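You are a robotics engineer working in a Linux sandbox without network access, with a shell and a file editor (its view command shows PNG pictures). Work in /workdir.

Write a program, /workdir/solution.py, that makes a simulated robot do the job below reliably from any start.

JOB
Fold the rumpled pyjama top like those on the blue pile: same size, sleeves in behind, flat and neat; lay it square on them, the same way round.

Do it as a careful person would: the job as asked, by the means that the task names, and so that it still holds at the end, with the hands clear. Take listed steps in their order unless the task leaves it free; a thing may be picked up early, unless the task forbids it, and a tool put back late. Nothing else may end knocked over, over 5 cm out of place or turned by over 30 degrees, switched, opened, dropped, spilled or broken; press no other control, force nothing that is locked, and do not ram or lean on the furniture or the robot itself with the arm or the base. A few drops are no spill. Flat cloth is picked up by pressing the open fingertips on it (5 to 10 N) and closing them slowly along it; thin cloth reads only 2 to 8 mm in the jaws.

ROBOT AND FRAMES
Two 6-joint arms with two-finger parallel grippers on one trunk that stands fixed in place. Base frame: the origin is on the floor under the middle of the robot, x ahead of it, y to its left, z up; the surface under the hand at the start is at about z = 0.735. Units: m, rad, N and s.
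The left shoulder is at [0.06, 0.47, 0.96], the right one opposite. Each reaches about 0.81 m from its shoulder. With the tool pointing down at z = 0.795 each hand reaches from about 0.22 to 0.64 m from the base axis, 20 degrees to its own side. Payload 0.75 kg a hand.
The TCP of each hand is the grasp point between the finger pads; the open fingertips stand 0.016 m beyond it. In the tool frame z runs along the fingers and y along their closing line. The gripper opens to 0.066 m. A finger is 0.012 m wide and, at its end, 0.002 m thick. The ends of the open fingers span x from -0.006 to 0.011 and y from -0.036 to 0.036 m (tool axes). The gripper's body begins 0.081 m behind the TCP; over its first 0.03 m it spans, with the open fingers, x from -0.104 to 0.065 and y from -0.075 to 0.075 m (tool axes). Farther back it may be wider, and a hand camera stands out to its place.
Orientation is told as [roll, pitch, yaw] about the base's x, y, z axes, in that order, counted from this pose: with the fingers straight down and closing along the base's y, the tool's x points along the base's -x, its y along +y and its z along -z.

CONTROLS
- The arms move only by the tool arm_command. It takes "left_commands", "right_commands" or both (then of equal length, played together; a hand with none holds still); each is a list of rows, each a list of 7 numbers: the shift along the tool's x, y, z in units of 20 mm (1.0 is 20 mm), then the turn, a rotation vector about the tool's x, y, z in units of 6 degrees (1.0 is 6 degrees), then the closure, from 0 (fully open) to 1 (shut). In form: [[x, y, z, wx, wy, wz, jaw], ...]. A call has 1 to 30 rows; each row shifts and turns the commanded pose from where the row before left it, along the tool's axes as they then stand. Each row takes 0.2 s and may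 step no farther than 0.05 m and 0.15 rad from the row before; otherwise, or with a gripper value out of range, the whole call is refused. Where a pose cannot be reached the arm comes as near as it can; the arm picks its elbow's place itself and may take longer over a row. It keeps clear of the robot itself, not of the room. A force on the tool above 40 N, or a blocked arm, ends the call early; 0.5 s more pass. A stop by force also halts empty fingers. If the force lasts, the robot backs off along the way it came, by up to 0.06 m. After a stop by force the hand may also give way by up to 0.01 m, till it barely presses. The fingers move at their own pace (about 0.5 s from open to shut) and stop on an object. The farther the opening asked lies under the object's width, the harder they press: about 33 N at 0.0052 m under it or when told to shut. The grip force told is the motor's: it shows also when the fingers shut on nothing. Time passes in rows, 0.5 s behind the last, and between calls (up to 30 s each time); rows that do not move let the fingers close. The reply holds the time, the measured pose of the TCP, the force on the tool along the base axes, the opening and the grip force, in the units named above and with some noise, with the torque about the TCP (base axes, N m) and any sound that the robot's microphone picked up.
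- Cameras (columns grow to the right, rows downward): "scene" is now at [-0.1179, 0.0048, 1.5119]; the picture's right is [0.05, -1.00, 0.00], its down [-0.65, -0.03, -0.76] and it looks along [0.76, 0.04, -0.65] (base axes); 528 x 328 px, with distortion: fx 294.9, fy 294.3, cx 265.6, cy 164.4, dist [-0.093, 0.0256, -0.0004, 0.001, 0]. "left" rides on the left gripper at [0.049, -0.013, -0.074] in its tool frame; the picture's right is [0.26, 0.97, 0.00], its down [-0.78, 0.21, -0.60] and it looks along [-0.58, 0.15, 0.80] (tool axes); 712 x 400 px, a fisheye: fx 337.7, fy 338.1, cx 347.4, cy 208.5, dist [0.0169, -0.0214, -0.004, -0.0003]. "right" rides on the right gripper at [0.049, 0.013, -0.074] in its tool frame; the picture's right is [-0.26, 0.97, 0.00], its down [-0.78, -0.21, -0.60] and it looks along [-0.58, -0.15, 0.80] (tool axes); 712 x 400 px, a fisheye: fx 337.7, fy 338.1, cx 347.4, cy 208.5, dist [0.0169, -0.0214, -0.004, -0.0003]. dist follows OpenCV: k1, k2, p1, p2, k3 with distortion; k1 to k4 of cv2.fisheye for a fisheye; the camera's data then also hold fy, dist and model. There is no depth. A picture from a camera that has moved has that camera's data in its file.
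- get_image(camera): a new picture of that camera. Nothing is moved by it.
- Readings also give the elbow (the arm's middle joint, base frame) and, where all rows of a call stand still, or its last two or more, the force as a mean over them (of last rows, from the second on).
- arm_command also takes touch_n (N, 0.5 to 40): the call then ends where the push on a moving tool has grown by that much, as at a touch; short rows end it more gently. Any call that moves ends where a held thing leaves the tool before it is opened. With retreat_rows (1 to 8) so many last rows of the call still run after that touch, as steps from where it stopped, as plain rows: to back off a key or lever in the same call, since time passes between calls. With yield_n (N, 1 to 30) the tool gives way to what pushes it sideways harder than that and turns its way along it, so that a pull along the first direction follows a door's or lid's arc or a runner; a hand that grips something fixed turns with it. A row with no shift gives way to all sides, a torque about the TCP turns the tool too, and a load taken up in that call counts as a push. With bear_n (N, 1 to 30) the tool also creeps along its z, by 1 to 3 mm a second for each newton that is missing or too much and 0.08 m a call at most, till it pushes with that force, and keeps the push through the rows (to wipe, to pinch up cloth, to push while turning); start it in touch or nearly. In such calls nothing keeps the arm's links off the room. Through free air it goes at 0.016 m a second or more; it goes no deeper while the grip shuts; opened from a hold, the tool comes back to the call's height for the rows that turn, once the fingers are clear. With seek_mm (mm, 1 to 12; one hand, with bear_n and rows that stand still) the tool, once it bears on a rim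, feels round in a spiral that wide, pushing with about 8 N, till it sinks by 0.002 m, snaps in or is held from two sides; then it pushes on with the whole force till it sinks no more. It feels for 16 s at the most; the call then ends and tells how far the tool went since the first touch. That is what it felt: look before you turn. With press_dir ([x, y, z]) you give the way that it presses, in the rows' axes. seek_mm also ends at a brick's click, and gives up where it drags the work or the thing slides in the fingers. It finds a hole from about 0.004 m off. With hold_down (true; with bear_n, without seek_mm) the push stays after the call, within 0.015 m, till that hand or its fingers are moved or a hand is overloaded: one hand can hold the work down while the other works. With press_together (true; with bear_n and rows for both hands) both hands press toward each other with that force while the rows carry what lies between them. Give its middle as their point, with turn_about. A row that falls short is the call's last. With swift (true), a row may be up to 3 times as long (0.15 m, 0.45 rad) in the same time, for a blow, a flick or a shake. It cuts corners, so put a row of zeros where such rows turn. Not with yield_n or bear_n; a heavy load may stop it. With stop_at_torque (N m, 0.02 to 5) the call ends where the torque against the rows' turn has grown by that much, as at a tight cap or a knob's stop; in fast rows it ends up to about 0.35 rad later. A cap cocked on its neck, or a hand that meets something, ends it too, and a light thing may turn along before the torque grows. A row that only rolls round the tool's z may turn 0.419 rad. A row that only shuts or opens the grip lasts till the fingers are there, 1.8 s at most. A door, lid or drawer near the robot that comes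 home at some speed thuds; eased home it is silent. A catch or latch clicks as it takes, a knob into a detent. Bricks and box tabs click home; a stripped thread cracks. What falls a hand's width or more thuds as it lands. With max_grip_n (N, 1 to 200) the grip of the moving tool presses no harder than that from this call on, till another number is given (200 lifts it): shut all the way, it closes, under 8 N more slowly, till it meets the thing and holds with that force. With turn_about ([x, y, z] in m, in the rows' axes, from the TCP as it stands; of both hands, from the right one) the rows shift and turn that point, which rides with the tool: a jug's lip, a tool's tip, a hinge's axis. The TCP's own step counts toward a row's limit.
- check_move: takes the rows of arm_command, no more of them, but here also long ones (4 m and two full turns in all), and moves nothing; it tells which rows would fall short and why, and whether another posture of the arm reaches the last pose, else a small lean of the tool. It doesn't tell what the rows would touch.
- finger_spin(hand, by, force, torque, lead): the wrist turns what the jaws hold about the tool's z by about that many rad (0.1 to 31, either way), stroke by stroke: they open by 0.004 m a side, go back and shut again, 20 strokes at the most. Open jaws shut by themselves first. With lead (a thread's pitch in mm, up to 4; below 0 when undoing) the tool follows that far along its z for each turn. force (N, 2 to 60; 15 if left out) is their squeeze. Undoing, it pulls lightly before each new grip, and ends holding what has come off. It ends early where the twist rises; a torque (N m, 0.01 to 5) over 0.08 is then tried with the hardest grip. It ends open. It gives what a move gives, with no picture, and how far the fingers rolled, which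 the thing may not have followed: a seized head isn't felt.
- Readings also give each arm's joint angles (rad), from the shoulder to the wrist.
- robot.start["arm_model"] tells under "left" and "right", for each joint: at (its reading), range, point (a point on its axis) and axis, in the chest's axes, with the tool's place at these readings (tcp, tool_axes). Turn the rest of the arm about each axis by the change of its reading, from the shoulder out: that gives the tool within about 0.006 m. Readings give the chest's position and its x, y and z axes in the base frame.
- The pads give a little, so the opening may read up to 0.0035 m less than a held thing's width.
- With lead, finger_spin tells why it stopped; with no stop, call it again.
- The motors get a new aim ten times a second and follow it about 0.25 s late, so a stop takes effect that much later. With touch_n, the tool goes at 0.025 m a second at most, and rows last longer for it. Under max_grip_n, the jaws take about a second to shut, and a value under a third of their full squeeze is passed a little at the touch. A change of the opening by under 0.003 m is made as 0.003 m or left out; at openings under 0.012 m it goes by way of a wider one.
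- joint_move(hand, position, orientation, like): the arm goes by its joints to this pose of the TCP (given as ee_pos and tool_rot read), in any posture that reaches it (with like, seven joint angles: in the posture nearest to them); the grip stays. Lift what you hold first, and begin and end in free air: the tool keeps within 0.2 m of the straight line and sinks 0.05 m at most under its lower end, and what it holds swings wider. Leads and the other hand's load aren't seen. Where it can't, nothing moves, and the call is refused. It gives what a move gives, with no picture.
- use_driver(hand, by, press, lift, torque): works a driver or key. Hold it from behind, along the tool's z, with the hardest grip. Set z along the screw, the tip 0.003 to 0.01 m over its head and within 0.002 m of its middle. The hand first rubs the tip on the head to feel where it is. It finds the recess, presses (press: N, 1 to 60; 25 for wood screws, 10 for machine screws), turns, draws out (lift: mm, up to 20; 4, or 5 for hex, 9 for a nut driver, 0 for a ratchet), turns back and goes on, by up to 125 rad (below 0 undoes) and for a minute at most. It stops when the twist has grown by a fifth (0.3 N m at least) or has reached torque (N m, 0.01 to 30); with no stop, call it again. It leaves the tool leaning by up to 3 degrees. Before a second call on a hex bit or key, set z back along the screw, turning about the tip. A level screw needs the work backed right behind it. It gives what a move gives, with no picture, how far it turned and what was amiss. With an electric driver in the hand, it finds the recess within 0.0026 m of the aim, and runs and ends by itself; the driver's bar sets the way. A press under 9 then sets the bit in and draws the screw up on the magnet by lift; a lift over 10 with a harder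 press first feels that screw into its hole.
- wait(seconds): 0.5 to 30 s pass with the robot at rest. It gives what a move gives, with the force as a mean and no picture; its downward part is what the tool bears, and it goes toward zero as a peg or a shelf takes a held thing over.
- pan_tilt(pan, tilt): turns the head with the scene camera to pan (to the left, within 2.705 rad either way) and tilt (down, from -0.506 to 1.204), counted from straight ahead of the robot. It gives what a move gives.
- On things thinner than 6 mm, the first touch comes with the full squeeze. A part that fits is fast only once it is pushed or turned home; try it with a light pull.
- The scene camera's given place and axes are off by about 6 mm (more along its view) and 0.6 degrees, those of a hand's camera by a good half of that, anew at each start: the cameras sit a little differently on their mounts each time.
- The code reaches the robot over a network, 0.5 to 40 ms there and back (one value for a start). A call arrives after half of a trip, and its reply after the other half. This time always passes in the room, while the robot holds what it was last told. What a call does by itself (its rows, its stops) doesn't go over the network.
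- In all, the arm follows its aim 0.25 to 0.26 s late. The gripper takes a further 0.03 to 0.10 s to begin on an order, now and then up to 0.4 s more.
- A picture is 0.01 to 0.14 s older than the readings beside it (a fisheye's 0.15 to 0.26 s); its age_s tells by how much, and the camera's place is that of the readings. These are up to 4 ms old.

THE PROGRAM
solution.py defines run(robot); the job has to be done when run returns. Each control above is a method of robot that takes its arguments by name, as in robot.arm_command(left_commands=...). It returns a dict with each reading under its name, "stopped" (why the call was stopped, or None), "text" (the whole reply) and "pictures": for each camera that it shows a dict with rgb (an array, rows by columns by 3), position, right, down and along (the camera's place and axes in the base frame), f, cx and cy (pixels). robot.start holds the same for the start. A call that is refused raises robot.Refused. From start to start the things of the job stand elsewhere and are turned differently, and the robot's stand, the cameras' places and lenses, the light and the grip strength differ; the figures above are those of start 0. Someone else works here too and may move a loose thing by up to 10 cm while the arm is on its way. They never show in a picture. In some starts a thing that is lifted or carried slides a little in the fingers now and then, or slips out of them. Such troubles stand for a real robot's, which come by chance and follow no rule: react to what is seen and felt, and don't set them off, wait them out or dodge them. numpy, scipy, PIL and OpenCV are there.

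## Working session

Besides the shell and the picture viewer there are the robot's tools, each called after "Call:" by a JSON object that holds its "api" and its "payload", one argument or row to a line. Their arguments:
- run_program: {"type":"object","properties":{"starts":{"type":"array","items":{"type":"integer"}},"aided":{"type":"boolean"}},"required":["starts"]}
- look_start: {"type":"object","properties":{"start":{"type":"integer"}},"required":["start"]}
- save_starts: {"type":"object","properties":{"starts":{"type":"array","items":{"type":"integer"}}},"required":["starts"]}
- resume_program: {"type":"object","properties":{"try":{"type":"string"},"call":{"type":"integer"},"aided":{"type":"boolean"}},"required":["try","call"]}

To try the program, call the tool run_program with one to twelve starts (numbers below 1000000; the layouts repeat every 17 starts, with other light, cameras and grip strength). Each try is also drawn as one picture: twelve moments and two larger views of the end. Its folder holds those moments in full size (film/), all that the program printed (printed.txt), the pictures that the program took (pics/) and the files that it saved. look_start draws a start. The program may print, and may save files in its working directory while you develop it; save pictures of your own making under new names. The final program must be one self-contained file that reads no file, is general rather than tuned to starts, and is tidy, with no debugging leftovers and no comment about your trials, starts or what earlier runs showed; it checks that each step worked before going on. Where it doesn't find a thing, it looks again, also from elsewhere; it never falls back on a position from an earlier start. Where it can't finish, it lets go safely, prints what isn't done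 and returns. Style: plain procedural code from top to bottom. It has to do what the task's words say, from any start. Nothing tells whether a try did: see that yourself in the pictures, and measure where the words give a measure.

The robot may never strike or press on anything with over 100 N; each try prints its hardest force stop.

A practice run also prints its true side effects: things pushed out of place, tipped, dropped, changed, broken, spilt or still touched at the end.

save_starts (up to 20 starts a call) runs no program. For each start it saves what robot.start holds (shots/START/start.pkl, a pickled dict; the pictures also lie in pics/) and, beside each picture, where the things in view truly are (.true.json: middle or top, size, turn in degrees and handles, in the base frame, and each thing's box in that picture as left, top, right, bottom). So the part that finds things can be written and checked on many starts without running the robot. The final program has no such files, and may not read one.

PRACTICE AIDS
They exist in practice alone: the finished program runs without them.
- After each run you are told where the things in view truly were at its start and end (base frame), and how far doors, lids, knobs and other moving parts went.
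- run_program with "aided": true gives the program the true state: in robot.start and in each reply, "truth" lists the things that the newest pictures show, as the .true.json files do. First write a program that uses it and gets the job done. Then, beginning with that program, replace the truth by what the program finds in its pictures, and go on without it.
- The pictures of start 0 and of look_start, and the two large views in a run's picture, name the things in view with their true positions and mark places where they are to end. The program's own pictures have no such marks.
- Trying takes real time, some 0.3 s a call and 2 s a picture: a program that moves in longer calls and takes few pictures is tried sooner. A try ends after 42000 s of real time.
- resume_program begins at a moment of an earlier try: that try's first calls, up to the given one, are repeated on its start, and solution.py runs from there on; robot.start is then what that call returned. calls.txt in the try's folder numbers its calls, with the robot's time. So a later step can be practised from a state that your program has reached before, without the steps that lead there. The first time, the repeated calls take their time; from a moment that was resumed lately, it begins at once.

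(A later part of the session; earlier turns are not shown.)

```bash
cd /workdir/dev; cat p5_fold.py p6_pile.py
```

```text
# ---------------------------------------------------------------- folding

HEM_SHORT = 0.05        # of the nape, where the hem is first laid
HEM_INSET, SHOULDER_INSET = 0.026, 0.042
RIDGE = 0.009           # a fold comes to lie so much farther in than it was pinched
SIDE_INSET = 0.022
STRIP_WIDTH = {"left": 0.178, "right": 0.183}     # at the hem, which is to lie hidden, and at the sleeves
HELD_WIDTH = 0.168      # the same while the hands still draw the fold tight
OPENING = 0.05


def inside_corner(mask, start, end, aside, from_end, from_side):
    """The spot that lies so far within the cloth's outline toward the headings `end` and `aside`."""
    spot = start + (way_out(mask, start, aside) - from_side) * direction(aside)
    return spot + (way_out(mask, spot, end) - from_end) * direction(end)


def seam_grip(mask):
    """The right hand's grip where the fold line meets the far shoulder's seam, if the left hand has the hem below it."""
    fit = fit_top(mask, (), COLLAR_RIGHT + 0.47, 0.8)
    tell(fit)
    across, along = in_top(fit, place("left")[:2])
    if min(fit["shows"][name, FAR] for name in ("neck", "shoulder", "sleeve")) < 0.6 or across < 0.05 or along > -0.27:
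        return None
    spot, out = on_top(fit, (FOLD_LINE + 0.013, -0.058)), fit["angle"] + 0.25
    return plan_edge_grip("right", spot + (way_out(mask, spot, out) - 0.033) * direction(out), out, 0.043, 0.7)


def tip_grip(hand, mask, way):
    tip, inner = tip_of(mask, direction(way))
    return plan_edge_grip(hand, tip + 0.033 * unit(inner - tip), heading(tip - inner), 0.043, 1.5)


def hang_between(front, middle, gap):
    """Lift the top and stretch it crosswise; a function for the hands' poses from there on, or None if one has lost it."""
    turn = heading(place("left") - place("right"))
    yaws = {hand: heading(tool_axes(hand, *state["aim"][hand])[:, 1]) - turn for hand in HANDS}

    def hold(way, height, pitch):
        x = min(front + way, 0.735)
        return {hand: tip_pose(hand, (x, middle + SIDE[hand] * gap / 2), height, yaws[hand], (pitch, 0.0)) for hand in HANDS}
    follow({hand: (at(place(hand), max(place(hand)[2], TABLE_Z + 0.115)), angles_of(hand)) for hand in HANDS},
           hold(0.27, 0.47, 1.0), rest=2)
    state["drawn_out"] = all(holding(hand) for hand in HANDS)
    if state["drawn_out"]:
        return hold
    put_down()
    return None


def sweep(hanging):
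    """Way out, height and pitch of a shallow approach, in which the lowest tip of what hangs comes to trail."""
    return [(0.47, hanging + 0.015, 1.1), (0.335, hanging - 0.07, 0.9)]


def lay_out(gap):
    """Draw the top onto the table and let go with one hand; that hand, or None."""
    hold = hang_between(state["edge"] + 0.008, state["lane"][0] + 0.01 + DIAGONAL / 2, gap)
    if hold is None:
        return None
    upper, lower = hanging_widths()
    by_both_sleeves = lower > 0.9 * upper and upper < gap - 0.085
    hand = "left" if by_both_sleeves else "right"
    follow(*[hold(*step) for step in sweep(0.35) + [(0.07, 0.08, 0.3), (0.0, 0.058, 0.0), (0.035, 0.05, 0.0)]])
    let_go([hand])
    park([hand])
    return hand


def draw_over(gap, hanging, margin):
    """Draw the top onto the table by the held fold line: it lies turned over, with that side folded onto it."""
    hem = max(min(state["lane"][1] - 0.036, 0.125), state["lane"][0] + margin + gap)
    hold = hang_between(max(state["edge"] - 0.028, CHEST_FRONT), hem - gap / 2, gap)
    if hold is None:
        return False
    note_view()
    follow(*[hold(*step) for step in sweep(hanging) + [(0.095, 0.05, 0.42), (0.045, 0.018, 0.3)]])
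    let_go()
    return True


def turn_over(view, fit):
    """Take both ends of the far fold line and turn the top over; False if the pinch failed."""
    across, end = fit["angle"] + np.pi / 2, fit["angle"] + np.pi
    spots = {"left": inside_corner(view["mask"], on_top(fit, (0.05, 0.05 - LENGTH)), end, across, HEM_INSET, BODY - FOLD_LINE - RIDGE / 2),
             "right": on_top(fit, (0.6 * collar_middle(view["mask"], fit) + FOLD_LINE + RIDGE, -SHOULDER_INSET))}
    grips = {hand: plan_grip(hand, spot, across, OPENING, 1.5) for hand, spot in spots.items()}
    if not pinch(grips, view):
        return False
    draw_over(np.clip(np.linalg.norm(grips["left"]["spot"] - grips["right"]["spot"]) + 0.016, 0.36, 0.41), 0.315, 0.018)
    return True


def pick_far_tip():
    """Take the farthest corner of a top that was drawn onto the table; the hand that has it, or None."""
    view = survey()
    for hand in ("right", "left") if view else ():
        grip = tip_grip(hand, view["mask"], 0.0)
        if grip and pinch({hand: grip}, view):
            rise([hand], 0.15)
            return hand
        park()
    return None


def regrip(hand):
    """While the other hand keeps its hold on the laid-out top, the left takes the hem or the right a shoulder."""
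    for _ in range(2):
        park([hand])
        view = view_of(table_picture())
        grip = view and (tip_grip(hand, view["mask"], 0.6) if hand == "left" else seam_grip(view["mask"]))
        if grip and pinch({hand: grip}, view):
            return True
    let_go([OTHER[hand]])
    return False


def spread():
    """Shake the top out, lay it down and change the holds; True if it was then drawn out with its collar to the right."""
    by_tip = state["drawn_out"] and pick_far_tip()
    holder = by_tip or pick_heap()
    state["drawn_out"] = False
    gap = holder and shake_out(holder, by_tip)
    hand = gap and lay_out(gap)
    if hand == "left":
        hand = regrip(hand) and lay_out(min(hands_apart() + 0.025, DIAGONAL - 0.015))
    return hand == "right" and regrip(hand) and draw_over(0.378, 0.355, 0.035)


def widths_along(mask, fit, ways):
    """How wide the top lies, so far below its nape."""
    spots = on_top(fit, [(0.0, -way) for way in ways])
    return np.array([sum(way_out(mask, spot, fit["angle"] + side * np.pi / 2) for side in (NEAR, FAR)) for spot in spots])


def fold_side(view, fit):
    """Fold the open side over the back, by its sleeve and its corner of the hem."""
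    mask, out = view["mask"], fit["angle"] + np.pi / 2
    outward = direction(out)
    hem = inside_corner(mask, on_top(fit, (0.1, 0.03 - LENGTH)), fit["angle"] + np.pi, out, 0.02, 0.038)
    sleeve = on_top(fit, (0.18, -0.116))
    sleeve += (way_out(mask, sleeve, out) - 0.032) * outward
    grips = {"left": plan_edge_grip("left", hem, out, OPENING, 0.6), "right": plan_edge_grip("right", sleeve, out - 0.25, OPENING, 0.6)}
    radius = {hand: way_out(mask, spot, out + np.pi) - STRIP_WIDTH[hand] for hand, spot in zip(HANDS, (hem, sleeve))}
    note('radius', radius)
    if not pinch(grips, view):
        return False

    def over(share, rise, height, lean):
        return {hand: tip_pose(hand, grip["spot"] - share * (2 * radius[hand] + 0.02) * outward, rise * (radius[hand] + 0.025) + height,
                               grip["yaw"] - 2 * lean * wrap(heading(grip["out"]) - out), (1 - lean) * grip["lean"] + 0.5 * lean * outward)
                for hand, grip in grips.items()}
    follow(over(0.05, 0.45, 0.035, 0.0), over(0.45, 0.7, 0.03, 0.4), over(0.8, 0.3, 0.025, 0.9), over(1.0, 0.0, 0.02, 1.0), step=0.025)
    settle(HANDS)
    strip = cloth_map(second_look(view), TABLE_Z + 0.012)[0] & (np.abs(in_top(fit, MAP_XY)[..., 0]) < 0.16)
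    excess = np.median(widths_along(strip, fit, (0.19, 0.23, 0.27))) - HELD_WIDTH
    note('excess', excess)
    if excess > 0.003:
        radius = {"left": radius["left"] + min(excess, 0.025) / 2, "right": radius["right"] + min(excess, 0.025)}
        follow(over(1.0, 0.0, 0.028, 1.0), over(1.0, 0.0, 0.02, 1.0), step=0.02)
    note_view(HANDS)
    let_go(back=0.05)
    state["drawn_out"] = False
    return True


def fold_hem_over(view, fit):
    """Lift the hem by its corners, which draws the collar within reach, and lay it on the shoulders."""
    mask, along, end = view["mask"], direction(fit["angle"]), fit["angle"] + np.pi
    middle, grips, depths = on_top(fit, (0.0, 0.04 - LENGTH)), {}, {}
    for hand, slant, from_end, from_side in (("left", 0.0, 0.038, SIDE_INSET), ("right", 0.78, 0.029, 0.036)):
        for depth in from_end + np.arange(0, 0.03, 0.004):
            inner = inside_corner(mask, middle, end, end - SIDE[hand] * np.pi / 2, depth, from_side)
            inner[0] = max(inner[0], state["edge"] + 0.038)
            grips[hand], depths[hand] = plan_edge_grip(hand, inner, end + slant, OPENING, 0.5, dip=0.1), depth
            if grips[hand]:
                break
    if not pinch(grips, view):
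        return False

    def hold(spots, way, height, share):
        poses = {}
        for hand, grip in grips.items():
            spot, slant = spots[hand] + way * along, wrap(heading(grip["out"]) - end)
            apart = 0.22 * direction(COLLAR_RIGHT - 0.2) if hand == "left" else (0.65 - 0.3 * share) * direction(arm_heading(hand, spot))
            poses[hand] = tip_pose(hand, spot, height, grip["yaw"] - share * (slant + min(slant, 0.8)), (1 - share) * grip["lean"] + share * apart)
        return poses
    starts = {hand: grip["inner"] + grip["offset"] for hand, grip in grips.items()}
    follow(hold(starts, -0.02, 0.1, 0.2), hold(starts, -0.06, 0.215, 0.4), hold(starts, 0.07, 0.14, 0.6), step=0.035, rest=1)
    drawn = find_again(second_look(view), view, fit["nape"] - 0.02 * along, -0.145 * along, 70)
    if drawn is None:
        drawn = -0.145 * along
    hem_middle = in_top(fit, middle + (way_out(mask, middle, end - np.pi / 2) - way_out(mask, middle, end + np.pi / 2)) / 2 * direction(end - np.pi / 2))[0]
    offset = np.mean([grip["offset"] for grip in grips.values()], axis=0)
    goals = {hand: on_top(fit, (in_top(fit, grip["inner"])[0] - hem_middle + 0.006 * SIDE[hand], -HEM_SHORT - depths[hand])) + drawn + offset
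             for hand, grip in grips.items()}
    note('drawn', drawn, goals)
    take_bearings(HANDS)
    follow(hold(goals, -0.03, 0.09, 0.9), hold(goals, 0.003, 0.05, 1.0), hold(goals, 0.003, 0.027, 1.0), step=0.03)
    settle(HANDS)
    nape = fit["nape"] + drawn
    packet = cloth_map(second_look(view), TABLE_Z + 0.012)[0] & (np.linalg.norm(MAP_XY - nape, axis=-1) < 0.26)
    lack = 2 * way_out(packet, nape, end) - way_out(mask, fit["nape"], end) - 0.028
    note('lack', lack)
    if lack > 0.004:
        follow(*[hold(goals, 0.003 + min(lack, 0.04), height, 1.0) for height in (0.036, 0.027)], step=0.02)
    note_view(HANDS)
    wipe_off({"left": along, "right": direction(fit["angle"] - 0.5)}, 0.066)
    return True


# ---------------------------------------------------------------- onto the pile

LANE_WIDTH = 0.53       # the room for spreading and folding
PRINT_BACK = 0.05       # from the middle of a folded top to its print
PRESS_DEPTH = 0.07      # so far the aim of a pressing hand may sink below what it touches
SCOOP_DEPTH = 0.069     # so much of the open end is gathered, to catch the hem too
BULGE = 0.04            # how high the print lies on a fresh fold


def find_packet(mask, near_angle):
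    """The rectangle around the folded top: its middle, its heading, its size and how well the top fills it."""
    cloth = MAP_XY[mask]
    boxes = []
    for angle in near_angle + np.radians(np.arange(-40, 41)):
        ends = np.percentile(np.stack(box_coordinates(0.0, angle, cloth)), [1, 99], axis=1)
        size = (ends[1] - ends[0]) / 0.98
        middle = ends.mean(axis=0) @ np.stack([direction(angle), direction(angle + np.pi / 2)])
        boxes.append({"centre": middle, "angle": angle, "size": size, "fill": len(cloth) * CELL ** 2 / size.prod()})
    return max(boxes, key=lambda box: box["fill"])


def print_centre(pic, box, z):
    """The middle of the pale print on a folded top that lies at height z; None if it doesn't show."""
    near = box["centre"] - PRINT_BACK * direction(box["angle"])
    grid = np.stack(np.meshgrid(*[np.arange(-100, 101) * 0.001] * 2, indexing="ij"), axis=-1)
    points = np.dstack([near + grid, np.full(grid.shape[:2], z)])
    blue, light = sample(pic, blueness(pic), points), sample(pic, hues(pic)[2], points)
    if (blue > 0.7).mean() < 0.2:
        return None
    pale = (blue < 0.6) & (light > 1.15 * np.median(light[blue > 0.7]))
    labels, _ = ndimage.label(pale)
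    pale &= ~np.isin(labels, np.hstack([labels[0], labels[-1], labels[:, 0], labels[:, -1]]))
    if pale.sum() < 700:
        return None
    corners = cv2.minAreaRect(np.argwhere(largest(ndimage.binary_closing(pale, iterations=4))).astype(np.float32))
    return near + (np.array(corners[0]) - 100) * 0.001


def still_there(box, z):
    """Whether a folded top still lies where it was seen, as far as the arm leaves it in view."""
    pic = picture("scene")
    along, across = box_coordinates(box["centre"], box["angle"])
    rim = (np.abs(beyond_folded_top(along, across) + 0.027) < 0.007) & (np.hypot(along + PRINT_BACK, across) > 0.065)
    rim &= sample(pic, lit_pixels(pic), map_points(z)) > 0.9
    bare = sample(pic, blueness(pic), map_points(z))[rim] < 0.25
    note('bare', bare.sum(), len(bare))
    return bare.sum() <= 0.12 * len(bare)


def out_of_place(box, goal, distance, angle):
    return np.linalg.norm(box["centre"] - goal["centre"]) > distance or abs(wrap(box["angle"] - goal["angle"])) > angle


def slide(hand, box, top, goal):
    """Press the open fingertips on the middle of a flat thing and move it over the table.

    Returns roughly where it got to, or None if it no longer lay where it was seen."""
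    spot, turn = box["centre"], wrap(goal["angle"] - box["angle"])
    way = goal["centre"] - spot + 0.016 * unit(goal["centre"] - spot)       # the hand and the thing lag behind
    turn += 0.1 * np.tanh(turn / 0.1)
    yaw = (arm_heading(hand, spot) + arm_heading(hand, spot + way) - turn) / 2

    def pose(share, height):
        point, angles = tip_pose(hand, spot + share * way, top - TABLE_Z - PRESS_DEPTH, yaw + share * turn, (0.0, 0.0))
        return point + (PRESS_DEPTH + height) * UP, angles, 0.0
    follow({hand: pose(0.0, 0.1)}, {hand: pose(0.0, 0.012)})
    reached = None
    if still_there(box, top):
        count = int(max(np.linalg.norm(way) / 0.02, abs(turn) / 0.09)) + 1
        shares = np.append(np.zeros(5), np.linspace(0, 1, min(count + 1, 25)))
        play({hand: [pose(share, 0.012) for share in shares]}, bear_n=14.0)
        share = np.clip((measured(hand)[0][:2] - spot) @ way / (way @ way), 0, 1)
        reached = {"centre": spot + share * way, "angle": box["angle"] + share * turn}
    rise([hand], 0.11)
    return reached


def slide_pile(goal):
    reached = slide("left", state["pile"], pile_top(), goal)
    if reached:
        state["home"] = state["home"] or state["pile"]
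        state["pile"] = reached


def make_room():
    """Slide the pile to where it stood, or so much farther to the left as the spread top needs."""
    for _ in range(3):
        if survey(0.02) is None:
            return
        home = state["home"] or state["pile"]
        lack = LANE_WIDTH - (right_end(home) - state["lane"][0])
        goal = dict(home, centre=home["centre"] + [0.0, max(lack, 0.0)])
        if not out_of_place(state["pile"], goal, 0.05, 0.4):
            return
        slide_pile(goal)


def return_pile():
    """Slide the pile back to where it stood; True if it is seen there."""
    for _ in range(4):
        park()
        seen = locate_pile(table_picture())
        if not state["home"] or not out_of_place(state["pile"], state["home"], 0.03, 0.3):
            state["home"] = None
            return seen
        slide_pile(state["home"])
    park()
    return False


def lift_packet(view, packet):
    """Scoop up both corners of the folded top's open end and lift it clear; the grips, or None."""
    end, grips = packet["angle"], {}
    for hand in HANDS:
        aside = end - SIDE[hand] * np.pi / 2
        inner = packet["centre"] + (packet["size"][0] / 2 - SCOOP_DEPTH) * direction(end)
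        inner += min(way_out(view["mask"], inner, aside) - SIDE_INSET, 0.063) * direction(aside)
        grip = plan_edge_grip(hand, inner, end, FULL_OPENING, 0.3, SIDE[hand] * np.pi / 2, dip=0.2)
        grips[hand] = grip and dict(grip, scoop=0.25, inward=-0.008 * direction(aside) - 0.01 * direction(end))
    if not pinch(grips, view, BOTH_HALVES, BOTH_HALVES):
        return None
    note_view(HANDS)
    way_back = [{hand: state["aim"][hand] for hand in HANDS}]
    for way, height in ((0.015, 0.07), (0.06, packet["size"][0])):
        way_back.insert(0, {hand: grip_pose(hand, grip, height, -way * direction(end)) for hand, grip in grips.items()})
        follow(way_back[0], step=0.035)
        if not all(holding(hand, BOTH_HALVES - 0.0006) for hand in HANDS) or height < 0.1 and not still_there(state["pile"], PILE_TOP):
            follow(*way_back[1:], step=0.03)
            wipe_off({hand: direction(end) for hand in HANDS}, 0.066)
            return None
    return grips


def lay_on_pile(packet, grips):
    """Lower the hanging packet's fold onto the pile's and draw the rest over it, front up; again if it lies askew."""
    pile, hanging = state["pile"], packet["size"][0] - SCOOP_DEPTH
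    pivot = pile["centre"] + (PILE_SIZE[0] / 2 - SCOOP_DEPTH) * direction(pile["angle"])

    def over_pile(angle, way, height):
        poses = {}
        for hand, grip in grips.items():
            along, across = box_coordinates(packet["centre"], packet["angle"], grip["inner"])
            share = (along + packet["size"][0] / 2) / hanging
            spot = (pivot + grip["offset"] + (share * (way + hanging) - hanging) * direction(angle)
                    + (0.003 * SIDE[hand] - across) * direction(angle + np.pi / 2))
            poses[hand] = tip_pose(hand, spot, PILE_TOP - TABLE_Z + share * height, grip["yaw"] + wrap(angle - packet["angle"] - np.pi),
                                   0.03 * direction(arm_heading(hand, spot)) + APART * direction(angle - SIDE[hand] * np.pi / 2))
        return poses
    angle, arc = pile["angle"], [(-0.015 - hanging, hanging), (-0.125, 0.135), (-0.025, 0.055)]
    for attempt in range(3):
        follow(*[over_pile(angle, *step) for step in arc[::-1] if attempt],
               over_pile(angle, -0.01 - hanging, hanging + 0.05), step=0.03, rest=2)
        if not all(holding(hand) for hand in HANDS):
            put_down()
            return False
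        settle(HANDS)
        note_view()
        follow(*[over_pile(angle, *step) for step in arc], over_pile(angle, -0.002, 0.024), step=0.025)
        settle(HANDS)
        over = np.maximum(outline_of(picture("scene"), pile, PILE_TOP + 0.02) - state["bare"], 0)
        askew = over[1, 4:].mean() - over[3, :3].mean()
        note('over', askew, str(np.round(over * 1000).astype(int).tolist()))
        if abs(askew) < 0.01:
            break
        angle += np.clip(askew / 0.2, -0.15, 0.15)
    wipe_off({"left": direction(angle + 0.1), "right": direction(angle - 0.3)}, 0.08)
    return True


def smooth_out():
    """Stroke lightly over the collar of the top on the pile, in case it has stayed up."""
    pile = state["pile"]
    along = direction(pile["angle"])

    def pose(way, aside, height):
        spot = pile["centre"] + way * along + aside * direction(pile["angle"] + np.pi / 2)
        return {"left": (*tip_pose("left", spot, PILE_TOP - TABLE_Z + height, pile["angle"], 0.15 * along), 0.0)}
    park(["right"])
    for aside in (0.02, -0.02):
        follow(pose(0.02, 0.5 * aside, 0.09), pose(0.02, 0.5 * aside, 0.03), rest=1)
        settle(["left"])
        follow(pose(0.125, aside, 0.018), step=0.016)
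        rise(["left"], 0.07)


def lies_square():
    """Whether the top on the pile shows its print over the pile's own, and nothing of it sticks out."""
    park()
    pic, pile = table_picture(), state["pile"]
    spot = print_centre(pic, pile, PILE_TOP + BULGE)
    over = outline_of(pic, pile, pile_top()) - state["bare"]
    stray = cloth_map(pic, pile_top())[0] & ~pile_shadow(pic, pile, pile_top(), 0.018)
    stray = ndimage.binary_opening(stray, np.ones((3, 3))).sum() * CELL ** 2
    note('square', spot is not None and np.array(box_coordinates(state["print"], pile["angle"], spot)), stray, str(np.round(over * 1000).astype(int).tolist()))
    inspect()
    if spot is None or (np.abs(box_coordinates(state["print"], pile["angle"], spot)) > 0.023).any():
        return False
    return stray < 0.0003 and over[0].max() < 0.036 and over[1:].max() < 0.022 and (over[1] + over[3, ::-1]).max() < 0.028


def take_off_pile():
    """Lift a badly laid top off the pile and put it down beside it."""
    hand = "right" if state["pile"]["centre"][1] < 0.2 else "left"
    for height in (0.007, 0.001):
        if grab(hand, state["pile"]["centre"], PILE_TOP + height):
            follow({hand: (at(place(hand), 1.25), tilted(1.0))})
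            put_down()
            state["stacked"] = False
            return True
    return False
```

```bash
cd /workdir/dev; cat p8_begin.py xt.py xv.py hooks.py; cat e.sh tt.sh
```

```text
# ---------------------------------------------------------------- the job

ATTEMPTS = 20
PATIENCE = 1500.0       # seconds after which no new attempt is begun


def begin(robot):
    state.clear()
    state.update(robot=robot, reading=robot.start, cast={}, aim={}, jaw={hand: 0.0 for hand in HANDS},
                 ways={hand: np.zeros(2) for hand in HANDS}, mount=np.zeros(6), sightings=[], pile=None, home=None,
                 drawn_out=False, stacked=False)
    for hand in HANDS:
        aim_as_measured(hand)
    for camera, pic in robot.start["pictures"].items():
        learn_table_colour(dict(pic, camera=camera))


def is_neat_strip(view, fit):
    widths = widths_along(view["mask"], fit, (0.05, 0.13, 0.21, 0.3, 0.39))
    note('widths', widths, np.array(beside_collar(view["mask"], fit)))
    return (fit["score"] > 0.66 and widths[:3].min() > 0.153 and widths.max() > 0.162 and widths.min() > 0.142 and widths.max() < 0.2
            and np.ptp(beside_collar(view["mask"], fit)) < 0.038)


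def lies_flat(view, fit):
    note('beside', np.array(beside_collar(view["mask"], fit)), collar_middle(view["mask"], fit))
    return (fit["score"] > 0.72 and fit["scale"][1] > 0.955 and 0.072 < beside_collar(view["mask"], fit)[0] < 0.098
            and all(share > (0.3 if name == "sleeve" else 0.55) for (name, _), share in fit["shows"].items()))


def fold():
    """Turn the spread top till it lies face down with one side folded in, fold in the other side and then the hem.

    Returns the heading of its collar, or None."""
    steps = []
    for _ in range(7):
        view = survey()
        if view is None:
            break
        fit = fit_top(view["mask"], (NEAR, FAR) if fold_side in steps else (NEAR,), COLLAR_RIGHT)
        tell(fit)
        if fold_side in steps:
            step = is_neat_strip(view, fit) and fold_hem_over
        elif lies_flat(view, fit) and turn_over in steps and not face_up(view, fit):
            step = fold_side
        else:
            step = len(steps) < 4 and fit["score"] > 0.5 and fit["shows"]["shoulder", FAR] > 0.5 and turn_over
        if not step:
            break
        if step(view, fit):
            steps.append(step)
        if fold_hem_over in steps:
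            return fit["angle"]
    return None


def stack(angle):
    """Bring the folded top and the pile side by side, where both hands reach them, and lay the one on the other."""
    for _ in range(8):
        view = survey(0.014)
        if view is None:
            return False
        packet = find_packet(view["mask"], angle)
        if packet["fill"] < 0.88 or (np.abs(packet["size"] - [0.23, 0.18]) > [0.023, 0.02]).any():
            return False
        angle = packet["angle"]
        beside = {"centre": np.array([state["edge"] + 0.18, -0.135]), "angle": np.pi + 0.05}
        close = {"centre": np.array([max(state["edge"] + 0.128, CHEST_FRONT + 0.14), 0.11]), "angle": 0.0}
        if out_of_place(packet, beside, 0.035, 0.25):
            angle = (slide("right", packet, TABLE_Z + 0.01, beside) or packet)["angle"]
        elif out_of_place(state["pile"], close, 0.035, 0.25):
            slide_pile(close)
        else:
            state["print"] = print_centre(view["pic"], state["pile"], PILE_TOP)
            state["bare"] = outline_of(view["pic"], state["pile"], PILE_TOP)
            grips = state["print"] is not None and lift_packet(view, packet)
            if grips:
                state["stacked"] = lay_on_pile(packet, grips)
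                if state["stacked"]:
                    true_state('wiped')
                    smooth_out()
                return state["stacked"]
    return False


def fold_and_stack():
    """One go at the whole job, from wherever the top lies; True if it is then seen lying square on the pile."""
    if state["stacked"] and not take_off_pile():
        return False
    make_room()
    angle = fold() if spread() else None
    return angle is not None and stack(angle) and lies_square()


def carefully(step):
    """Run a step; if a move is refused or can't be worked out, lay down what the hands hold."""
    for action in (step, put_down):
        try:
            return action()
        except (state["robot"].Refused, ValueError, IndexError) as error:
            print("A step was broken off:", error)
            for hand in HANDS:
                aim_as_measured(hand)
    return None


def run(robot):
    begin(robot)
    for _ in range(ATTEMPTS):
        done = carefully(fold_and_stack)
        if done or state["reading"]["t"] > PATIENCE:
            break
    true_state('laid')
    back = carefully(return_pile)
    true_state('end')
    if not done:
        print("Not done: the top does not lie neatly folded on the pile.")
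    if not back:
        print("Not done: the pile is not seen back in its place.")


TRACE = ['pick_heap', 'lowest_from_hand', 'find_lowest', 'take_lowest', 'shake_out', 'lay_out', 'draw_over', 'spread', 'lift_packet', 'find_again', 'pinch', 'find_packet', 'turn_over', 'fold_side', 'fold_hem_over', 'lay_on_pile', 'slide', 'return_pile']
def note_view(hands=()):
    picture('scene')
    for h in hands: picture(h)
def tell(fit):
    note('fit', f"{fit['score']:.2f}", fit['nape'], round(np.degrees(fit['angle'])), fit['scale'], ' '.join(f'{k[0][:3]}{k[1]}:{v:.1f}' for k, v in sorted(fit['shows'].items())), 'lane', np.array(state['lane']), 'mount', state['mount'])
import os as _os
def ticket(variants):
    for k in range(100):
        try:
            _os.mkdir(f'/tmp/tickets/{k}'); break
        except FileExistsError: pass
        except Exception as e:
            print('ticket', e); k = 0; break
    print('variant', k, variants[k % len(variants)])
    return variants[k % len(variants)]
def inspect():
    c = state['pile']['centre']
    p = at(c - 0.13 * direction(arm_heading('left', c)), 0.99)
    follow({'left': (p, tilted(0.0), 0.0)}, rest=1); picture('left')
    park()
def true_state(label):
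    state.pop('truth', None); turn_head(0.1, 0.85)
    picture('scene')
    if 'truth' not in state: return
    T = state['truth']; p = max(state['true_pile'], key=lambda p: p['centre'][2])
    a = np.radians(p['yaw'] + 90); A = np.array([[np.cos(a), np.sin(a)], [-np.sin(a), np.cos(a)]])
    f = lambda q: np.round(np.append(A @ (np.array(q[:2]) - p['centre'][:2]), q[2] - 0.777) * 1000).astype(int).tolist()
    note('TRUE', label, 'centre', f(T['centre']), 'top', round((T['top_z'] - 0.777) * 1000), 'corners', sorted(f(c) for c in T['corners']), 'neck', f(T['neck']), 'hem', f(T['own_corners'][0]), f(T['own_corners'][1]), T['lies_open'])
def side_view(c=None):
    c = state['pile']['centre'] if c is None else c
    p = np.array([c[0] - 0.075, c[1] - 0.19, 0.805])
    follow({'right': (p + 0.12 * UP, tilted(0.9), 0.0)}, {'right': (p, tilted(0.9), 0.0)}, rest=1); picture('right')
    rise(['right'], 0.12)
PATIENCE = 280


# ======== dev hooks
import time as _time, pickle as _pickle
_LOG = open('log.txt', 'w')
_T0 = _time.time()
np.set_printoptions(precision=3, suppress=True, linewidth=220)
def note(*a):
    print(f"{state['reading']['t']:6.1f} {_time.time()-_T0:5.0f}", *a, file=_LOG, flush=True)
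def _short(v):
    if isinstance(v, np.ndarray): return str(v) if v.size < 10 else f'<{v.shape}>'
    if isinstance(v, dict): return '<pic>' if 'rgb' in v else '{' + ', '.join(f'{k}:{_short(x)}' for k, x in v.items()) + '}'
    if isinstance(v, (list, tuple)): return '(' + ', '.join(_short(x) for x in v[:8]) + ')'
    if isinstance(v, (float, np.floating)): return f'{v:.3f}'
    return str(v)
def _trace(name):
    f = globals()[name]
    def g(*a, **k):
        r = f(*a, **k)
        note('<', name, _short(a)[:150], '->', _short(r)[:400])
        return r
    globals()[name] = g
class _Spy:
    def __init__(self, robot): self.robot, self.start, self.Refused, self.n = robot, robot.start, robot.Refused, 0
    def __getattr__(self, name):
        def call(**k):
            r = getattr(self.robot, name)(**k); self.n += 1
            if name == 'get_image':
                T = [t for t in r.get('truth', []) if 'rumpled py' in t['name']]
                if T: state['truth'] = T[0]
                P = [t for t in r.get('truth', []) if t['name'].startswith('folded py')]
                if P: state['true_pile'] = P
                import glob, os
                last = sorted(glob.glob('pics/*' + k['camera'] + '.png'))[-1:]
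                note(f'  #{self.n} pic', [os.path.basename(x)[:-4] for x in last], *([T[0].get('own_corners'), T[0].get('neck'), T[0].get('lies_open')] if T else []), *(['pile'] + [(*t['centre'], t['yaw'] + 90) for t in P] if k['camera'] == 'scene' else []))
            elif name == 'arm_command':
                s = ''
                for h in HANDS:
                    if h + '_commands' in k:
                        p = np.array(r[h + '_ee_pos'])
                        s += f" {h[0]}{p} e{np.round((p - state['aim'][h][0]) * 1000)} F{np.round(r[h + '_contact_force'])} w{r[h + '_width'] * 1000:.1f} q4={r[h + '_joint angles'][4]:.1f}"
                extra = [l for l in r['text'].split('\n') if not l.startswith(('left_', 'right_', 'chest', 'head', 't:', 'left joints', 'right joints', 'stops so'))]
                state['reading'] = r
                note(f'  #{self.n}', len(next(v for q, v in k.items() if 'commands' in q)), s, *(['!!'] + extra if extra else []))
            return r
        return call
_run = run
def run(robot):
    for n in TRACE: _trace(n)
    try:
        _run(_Spy(robot))
    except Exception:
        import traceback
        note(traceback.format_exc()); print('EXC', traceback.format_exc().splitlines()[-1][:150])
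    finally:
        _pickle.dump({k: v for k, v in state.items() if k != 'robot'}, open('state.pkl', 'wb'))
#!/bin/bash
W=150 /workdir/dev/ev.sh "$@" | sed -E 's/([0-9]\.[0-9]{3})[0-9]+/\1/g; s/\|([0-9]* (fit|find_packet|square))/\n  \1/g; s/(fit 0\.[12][0-9] [^|]{0,22})[^|]*/\1/g' | cut -c1-${C:-260}
#!/bin/bash
grep -H "TRUE\|square\|stopped" /workdir/runs/$(printf %03d $1)*/log.txt | sed -E 's/.*_start//; s/\/log.txt//; s/^([0-9]+): *([0-9]+)\.[0-9] +[0-9]+/\1 t\2/; s/, /,/g' | cut -c1-250
```

```bash
cd /workdir/dev; mkdir -p old/v17; cp p*_*.py old/v17/; cat sub.py; grep -H " over " ../runs/04[5678]*/log.txt | sed -E 's/.*runs\///; s/\/log.txt//; s/, /,/g' | cut -c1-200; ./tt.sh 48 | grep -v stopped | cut -c1-220;  ./tt.sh 47 | grep -v stopped | cut -c1-220
```

```text
def sub(f, *pairs):
    f = '/workdir/dev/' + f; s = open(f).read()
    for a, b in pairs:
        assert s.count(a) == 1, (f, s.count(a), a)
        s = s.replace(a, b)
    open(f, 'w').write(s)
def cut(f, a, b, new=''):
    f = '/workdir/dev/' + f; s = open(f).read(); i = s.index(a); j = s.index(b, i) if b else len(s)
    open(f, 'w').write(s[:i] + new + s[j:])
045_start81: 345.2  3044 over 0.005421747905511351 [[0,0,0,0,0,0,0],[0,0,0,3,4,6,7],[0,0,0,0,0,0,0],[0,0,0,0,0,0,0]]
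045_start82: 218.7  2119 over 0.004096447704184621 [[0,0,0,0,0,0,0],[0,1,6,9,6,8,4],[0,1,0,0,0,0,0],[0,2,3,0,0,0,0]]
045_start83: 241.0  2327 over -0.005868614634950531 [[0,0,0,0,0,0,0],[0,0,0,0,0,0,0],[0,0,1,1,1,1,1],[1,9,7,2,0,0,0]]
045_start84: 205.7  1943 over -0.008036971909416915 [[0,0,0,6,1,0,0],[0,0,0,0,0,0,0],[2,0,1,2,1,1,0],[2,12,10,5,0,0,0]]
046_start85: 197.6  1947 over 0.0011515718029093218 [[0,0,0,0,0,0,0],[0,0,0,0,0,0,3],[0,2,2,4,4,6,6],[0,0,0,0,0,0,0]]
046_start87: 211.4  2104 over 0.0033077209780347045 [[0,0,0,0,0,0,0],[0,0,1,6,9,9,7],[2,0,0,0,0,0,1],[7,6,2,0,0,0,0]]
047_start106: 202.4  1960 over 0.00021360601814617974 [[0,0,10,13,10,0,0],[0,3,3,4,5,5,5],[0,0,1,0,0,0,0],[0,7,8,4,0,0,0]]
047_start86: 202.5  1967 over -0.0022309023447324113 [[0,0,0,0,0,0,0],[0,0,0,0,0,0,1],[0,0,0,0,0,0,0],[1,5,2,0,0,0,0]]
047_start94: 202.3  1932 over -0.0010949386239433728 [[0,0,0,1,0,0,0],[0,0,0,0,0,0,0],[0,0,0,0,0,0,0],[0,3,1,0,0,0,0]]
047_start96: 206.3  2042 over 6.306109890702937e-05 [[0,0,0,2,0,0,0],[0,0,0,0,2,3,2],[0,0,0,0,0,0,0],[0,5,2,0,0,0,0]]
048_start120: 218.0  2346 over 0.024804378950045957 [[0,0,0,0,0,0,0],[0,4,10,17,20,25,30],[20,22,22,23,25,27,10],[0,0,0,0,0,0,0]]
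048_start120: 226.6  2554 over 0.013418845334369786 [[0,0,0,0,0,0,0],[0,1,4,9,12,14,14],[24,24,24,22,22,22,23],[0,0,0,0,0,0,0]]
048_start120: 234.6  2695 over 0.006605493588681852 [[0,0,0,0,0,0,0],[0,0,5,6,8,9,9],[26,25,24,22,19,19,18],[3,2,0,0,0,0,0]]
048_start122: 251.2  2714 over 0.008290944795543325 [[0,0,0,0,0,0,0],[0,0,0,8,11,10,10],[0,0,0,0,0,1,2],[1,2,2,2,1,0,0]]
048_start124: 222.7  2222 over 0.013660988029685258 [[0,0,0,0,0,0,0],[0,6,10,14,18,17,9],[0,0,0,0,0,0,0],[0,1,2,0,0,0,0]]
048_start124: 231.2  2436 over 0.005766593137698895 [[0,0,0,0,0,0,0],[0,2,8,11,13,13,9],[0,0,0,0,0,0,0],[5,6,6,2,0,0,0]]
048_start126: 265.8  2622 over 0.00395361969321419 [[0,0,2,2,0,0,0],[6,14,16,12,8,4,0],[0,0,0,0,0,0,0],[0,0,0,0,0,0,0]]
048_start134: 220.2  2287 over -0.01636110071634786 [[0,0,0,0,0,0,0],[0,0,0,0,0,0,0],[0,0,0,0,0,0,0],[15,19,15,7,0,0,0]]
048_start134: 228.7  2502 over -0.007856951524872646 [[0,0,0,0,0,0,0],[0,0,0,0,0,0,0],[0,0,0,0,0,0,0],[7,9,7,1,0,0,0]]
120 t238 TRUE wiped centre [-57,-1,7] top 35 corners [[-146,-78,-10],[-142,98,-21],[48,-95,6],[49,93,11]] neck [60,-11,2] hem [28,36,7] [31,-45,6] 0.26
120 t258 square [-0.035  0.005] 0.0 [[0,1,4,2,2,2,4],[0,8,9,8,9,10,10],[26,25,24,24,21,20,21],[4,3,1,0,0,1,-3]]
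120 t263 TRUE smoothed centre [-57,-1,7] top 35 corners [[-146,-78,-10],[-142,98,-21],[48,-95,6],[49,93,11]] neck [60,-11,2] hem [28,36,7] [31,-45,6] 0.26
120 t289 TRUE patted centre [-58,-1,6] top 33 corners [[-138,98,-29],[-137,-87,3],[47,-93,7],[47,96,9]] neck [60,-8,1] hem [27,37,8] [30,-45,7] 0.26
120 t294 TRUE laid centre [-58,-1,6] top 33 corners [[-138,98,-29],[-137,-87,3],[47,-93,7],[47,96,9]] neck [60,-8,1] hem [27,37,8] [30,-45,7] 0.26
120 t310 TRUE end centre [-58,3,5] top 30 corners [[-139,-83,-4],[-137,100,-32],[44,104,5],[49,-86,11]] neck [59,-1,1] hem [28,44,8] [30,-43,7] 0.27
122 t254 TRUE wiped centre [-21,3,14] top 53 corners [[-125,-76,16],[-92,103,6],[67,-102,4],[97,73,19]] neck [80,-17,30] hem [52,30,12] [70,-55,15] 0.26
122 t274 square [-0.013  0.008] 0.0 [[4,-5,-4,0,14,14,16],[-7,-3,6,12,12,10,12],[-3,-1,-3,-2,1,1,2],[1,0,2,2,3,4,-5]]
122 t280 TRUE smoothed centre [-21,3,14] top 42 corners [[-125,-76,15],[-92,103,6],[67,-102,5],[97,73,16]] neck [91,-22,7] hem [52,30,12] [70,-55,13] 0.27
122 t306 TRUE patted centre [-21,3,12] top 40 corners [[-125,-76,13],[-95,103,5],[67,-101,6],[94,75,18]] neck [90,-20,7] hem [52,30,12] [70,-56,12] 0.27
122 t312 TRUE laid centre [-21,3,12] top 40 corners [[-125,-76,13],[-95,103,5],[67,-101,6],[94,75,18]] neck [90,-20,7] hem [52,30,12] [70,-56,12] 0.27
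122 t327 TRUE end centre [-22,4,12] top 41 corners [[-125,-75,15],[-95,105,5],[66,-102,4],[93,80,19]] neck [90,-17,5] hem [53,36,8] [69,-54,10] 0.27
124 t234 TRUE wiped centre [-17,-1,15] top 53 corners [[-118,-88,15],[-98,88,8],[76,-88,3],[76,88,26]] neck [86,-5,14] hem [65,25,6] [72,-41,15] 0.25
124 t254 square [-0.007  0.009] 0.0 [[7,-2,-8,-5,-7,-4,5],[10,13,14,14,14,13,11],[-3,-4,-4,-5,-6,-5,-4],[5,6,6,4,1,0,-2]]
124 t259 TRUE smoothed centre [-17,-1,14] top 39 corners [[-117,-88,15],[-98,88,10],[76,89,25],[77,-89,3]] neck [88,-6,6] hem [65,25,6] [72,-41,13] 0.26
124 t286 TRUE patted centre [-18,-1,13] top 37 corners [[-118,-87,9],[-100,88,7],[71,91,26],[77,-91,3]] neck [87,-6,7] hem [64,26,6] [71,-42,12] 0.27
124 t291 TRUE laid centre [-19,-1,13] top 37 corners [[-119,-88,9],[-101,88,7],[70,91,26],[76,-91,3]] neck [86,-6,7] hem [63,25,6] [70,-42,12] 0.27
124 t306 TRUE end centre [-18,-1,12] top 35 corners [[-117,-87,12],[-101,88,7],[71,93,27],[76,-93,4]] neck [88,-3,6] hem [65,28,6] [72,-42,9] 0.27
126 t269 TRUE wiped centre [7,7,17] top 44 corners [[-80,84,8],[-77,-73,20],[106,-77,16],[108,98,4]] neck [118,13,-3] hem [34,-29,2] [66,-11,16] 0.24
126 t290 square [0.033 0.025] 0.0 [[38,38,34,20,16,16,20],[14,14,12,10,10,8,2],[-2,-2,-2,-2,-4,-2,-4],[0,-2,0,0,-2,-2,-4]]
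126 t295 TRUE smoothed centre [8,6,17] top 41 corners [[-79,84,11],[-77,-74,20],[109,-81,14],[109,99,3]] neck [120,15,-6] hem [34,-29,2] [66,-11,16] 0.25
126 t321 TRUE patted centre [6,6,16] top 39 corners [[-80,-71,19],[-79,84,10],[107,-82,15],[107,100,4]] neck [119,15,-5] hem [34,-29,2] [65,-12,16] 0.25
126 t326 TRUE laid centre [5,7,16] top 39 corners [[-82,-69,19],[-79,86,10],[105,-83,15],[107,100,4]] neck [118,14,-5] hem [33,-29,2] [63,-12,16] 0.25
126 t342 TRUE end centre [19,43,14] top 43 corners [[-68,118,-6],[-59,-35,26],[124,-37,21],[128,102,-27]] neck [121,53,-17] hem [50,7,5] [77,26,20] 0.22
128 t468 TRUE laid centre [30,-235,-28] top 6 corners [[-86,-299,-11],[-68,-172,-40],[82,-331,-25],[145,-168,-38]] neck [-79,-245,-40] hem [2,-182,-9] [-51,-261,-18] 0.26
128 t484 TRUE end centre [121,-580,-28] top 6 corners [[4,-575,-40],[53,-694,-11],[186,-465,-38],[214,-637,-25]] neck [31,-644,-40] hem [70,-548,-9] [64,-643,-18] 0.26
134 t232 TRUE wiped centre [-29,-16,18] top 61 corners [[-117,-88,14],[-107,56,2],[66,-88,4],[73,74,12]] neck [40,-9,36] hem [12,17,8] [62,-27,19] 0.22
134 t251 square [-0.003 -0.009] 0.0 [[13,1,-10,-9,-4,-8,-12],[-9,-3,-3,-3,-3,-3,-3],[-1,-3,-1,-1,0,1,-1],[9,11,10,9,4,1,-3]]
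134 t256 TRUE smoothed centre [-28,-16,17] top 44 corners [[-117,-88,14],[-107,56,2],[74,77,2],[102,-55,26]] neck [81,-14,1] hem [12,17,8] [63,-27,16] 0.23
134 t282 TRUE patted centre [-31,-16,16] top 38 corners [[-118,-87,8],[-109,57,2],[64,84,1],[99,-49,25]] neck [79,-8,1] hem [9,17,8] [61,-24,15] 0.24
134 t287 TRUE laid centre [-31,-16,16] top 38 corners [[-118,-87,8],[-109,57,2],[64,84,1],[99,-49,25]] neck [79,-8,1] hem [9,17,8] [61,-24,15] 0.24
134 t303 TRUE end centre [174,165,15] top 43 corners [[71,126,25],[124,259,5],[280,85,5],[307,215,9]] neck [283,133,1] hem [216,181,9] [248,122,8] 0.24
106 t206 TRUE wiped centre [-5,1,13] top 56 corners [[-98,96,7],[-93,-99,14],[90,-83,4],[102,80,6]] neck [93,-5,10] hem [91,36,9] [87,-32,24] 0.25
106 t220 square [-0.006  0.004] 0.0 [[18,25,20,6,8,13,12],[7,7,5,5,6,7,7],[0,0,1,-1,-2,-1,0],[-1,8,7,4,-1,-2,-4]]
106 t225 TRUE laid centre [-5,1,13] top 38 corners [[-98,96,7],[-93,-99,14],[89,-84,3],[102,81,6]] neck [94,-6,7] hem [91,36,9] [88,-32,18] 0.25
109 t214 TRUE laid centre [-114,-389,-8] top 77 corners [[-221,-328,-36],[-169,-294,-38],[-92,-484,-12],[-30,-374,-19]] neck [-101,-389,48] hem [-210,-324,-40] [-121,-313,-37] 0.18
86 t205 TRUE wiped centre [-20,-2,16] top 44 corners [[-108,-97,14],[-105,90,18],[75,84,14],[78,-83,6]] neck [83,-6,16] hem [66,40,16] [72,-16,9] 0.24
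86 t220 square [-0.003  0.01 ] 0.0 [[10,8,3,4,2,-2,0],[-4,-2,-1,0,1,1,2],[-10,-12,-12,-9,-10,-9,-10],[5,5,3,0,-3,-3,-4]]
86 t225 TRUE laid centre [-20,-2,15] top 39 corners [[-108,-97,14],[-105,90,18],[75,84,13],[78,-83,6]] neck [84,-6,14] hem [66,40,16] [72,-16,9] 0.24
88 t280 TRUE laid centre [-10,-390,-7] top 71 corners [[-100,-413,-33],[-54,-327,-21],[63,-476,-34],[80,-370,-39]] neck [43,-429,-38] hem [72,-442,-30] [9,-340,15] 0.17
94 t205 TRUE wiped centre [-11,-5,15] top 43 corners [[-102,70,7],[-97,-80,27],[79,89,10],[93,-79,12]] neck [85,-19,16] hem [75,24,6] [88,-14,12] 0.23
94 t219 square [ 0.002 -0.001] 0.0 [[27,1,4,9,14,12,0],[-2,-3,-2,-3,-3,-3,-2],[-2,-2,-2,-2,-1,0,-1],[-1,5,1,-1,-2,-3,-4]]
94 t225 TRUE laid centre [-11,-5,15] top 42 corners [[-102,70,7],[-97,-80,27],[79,89,10],[94,-80,11]] neck [94,-16,13] hem [75,23,6] [88,-13,12] 0.23
96 t209 TRUE wiped centre [-11,-2,13] top 42 corners [[-97,-96,17],[-97,90,13],[90,76,4],[96,-82,12]] neck [93,-5,18] hem [75,22,7] [94,-15,9] 0.25
96 t223 square [-0.005  0.011] 0.0 [[18,18,8,12,11,9,8],[2,2,3,3,4,6,4],[-3,-2,-1,-2,1,0,-2],[5,5,3,-1,-4,-3,-5]]
96 t228 TRUE laid centre [-11,-2,13] top 38 corners [[-97,-96,17],[-97,90,13],[90,76,4],[96,-82,12]] neck [94,-5,19] hem [75,22,7] [94,-15,9] 0.25
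```

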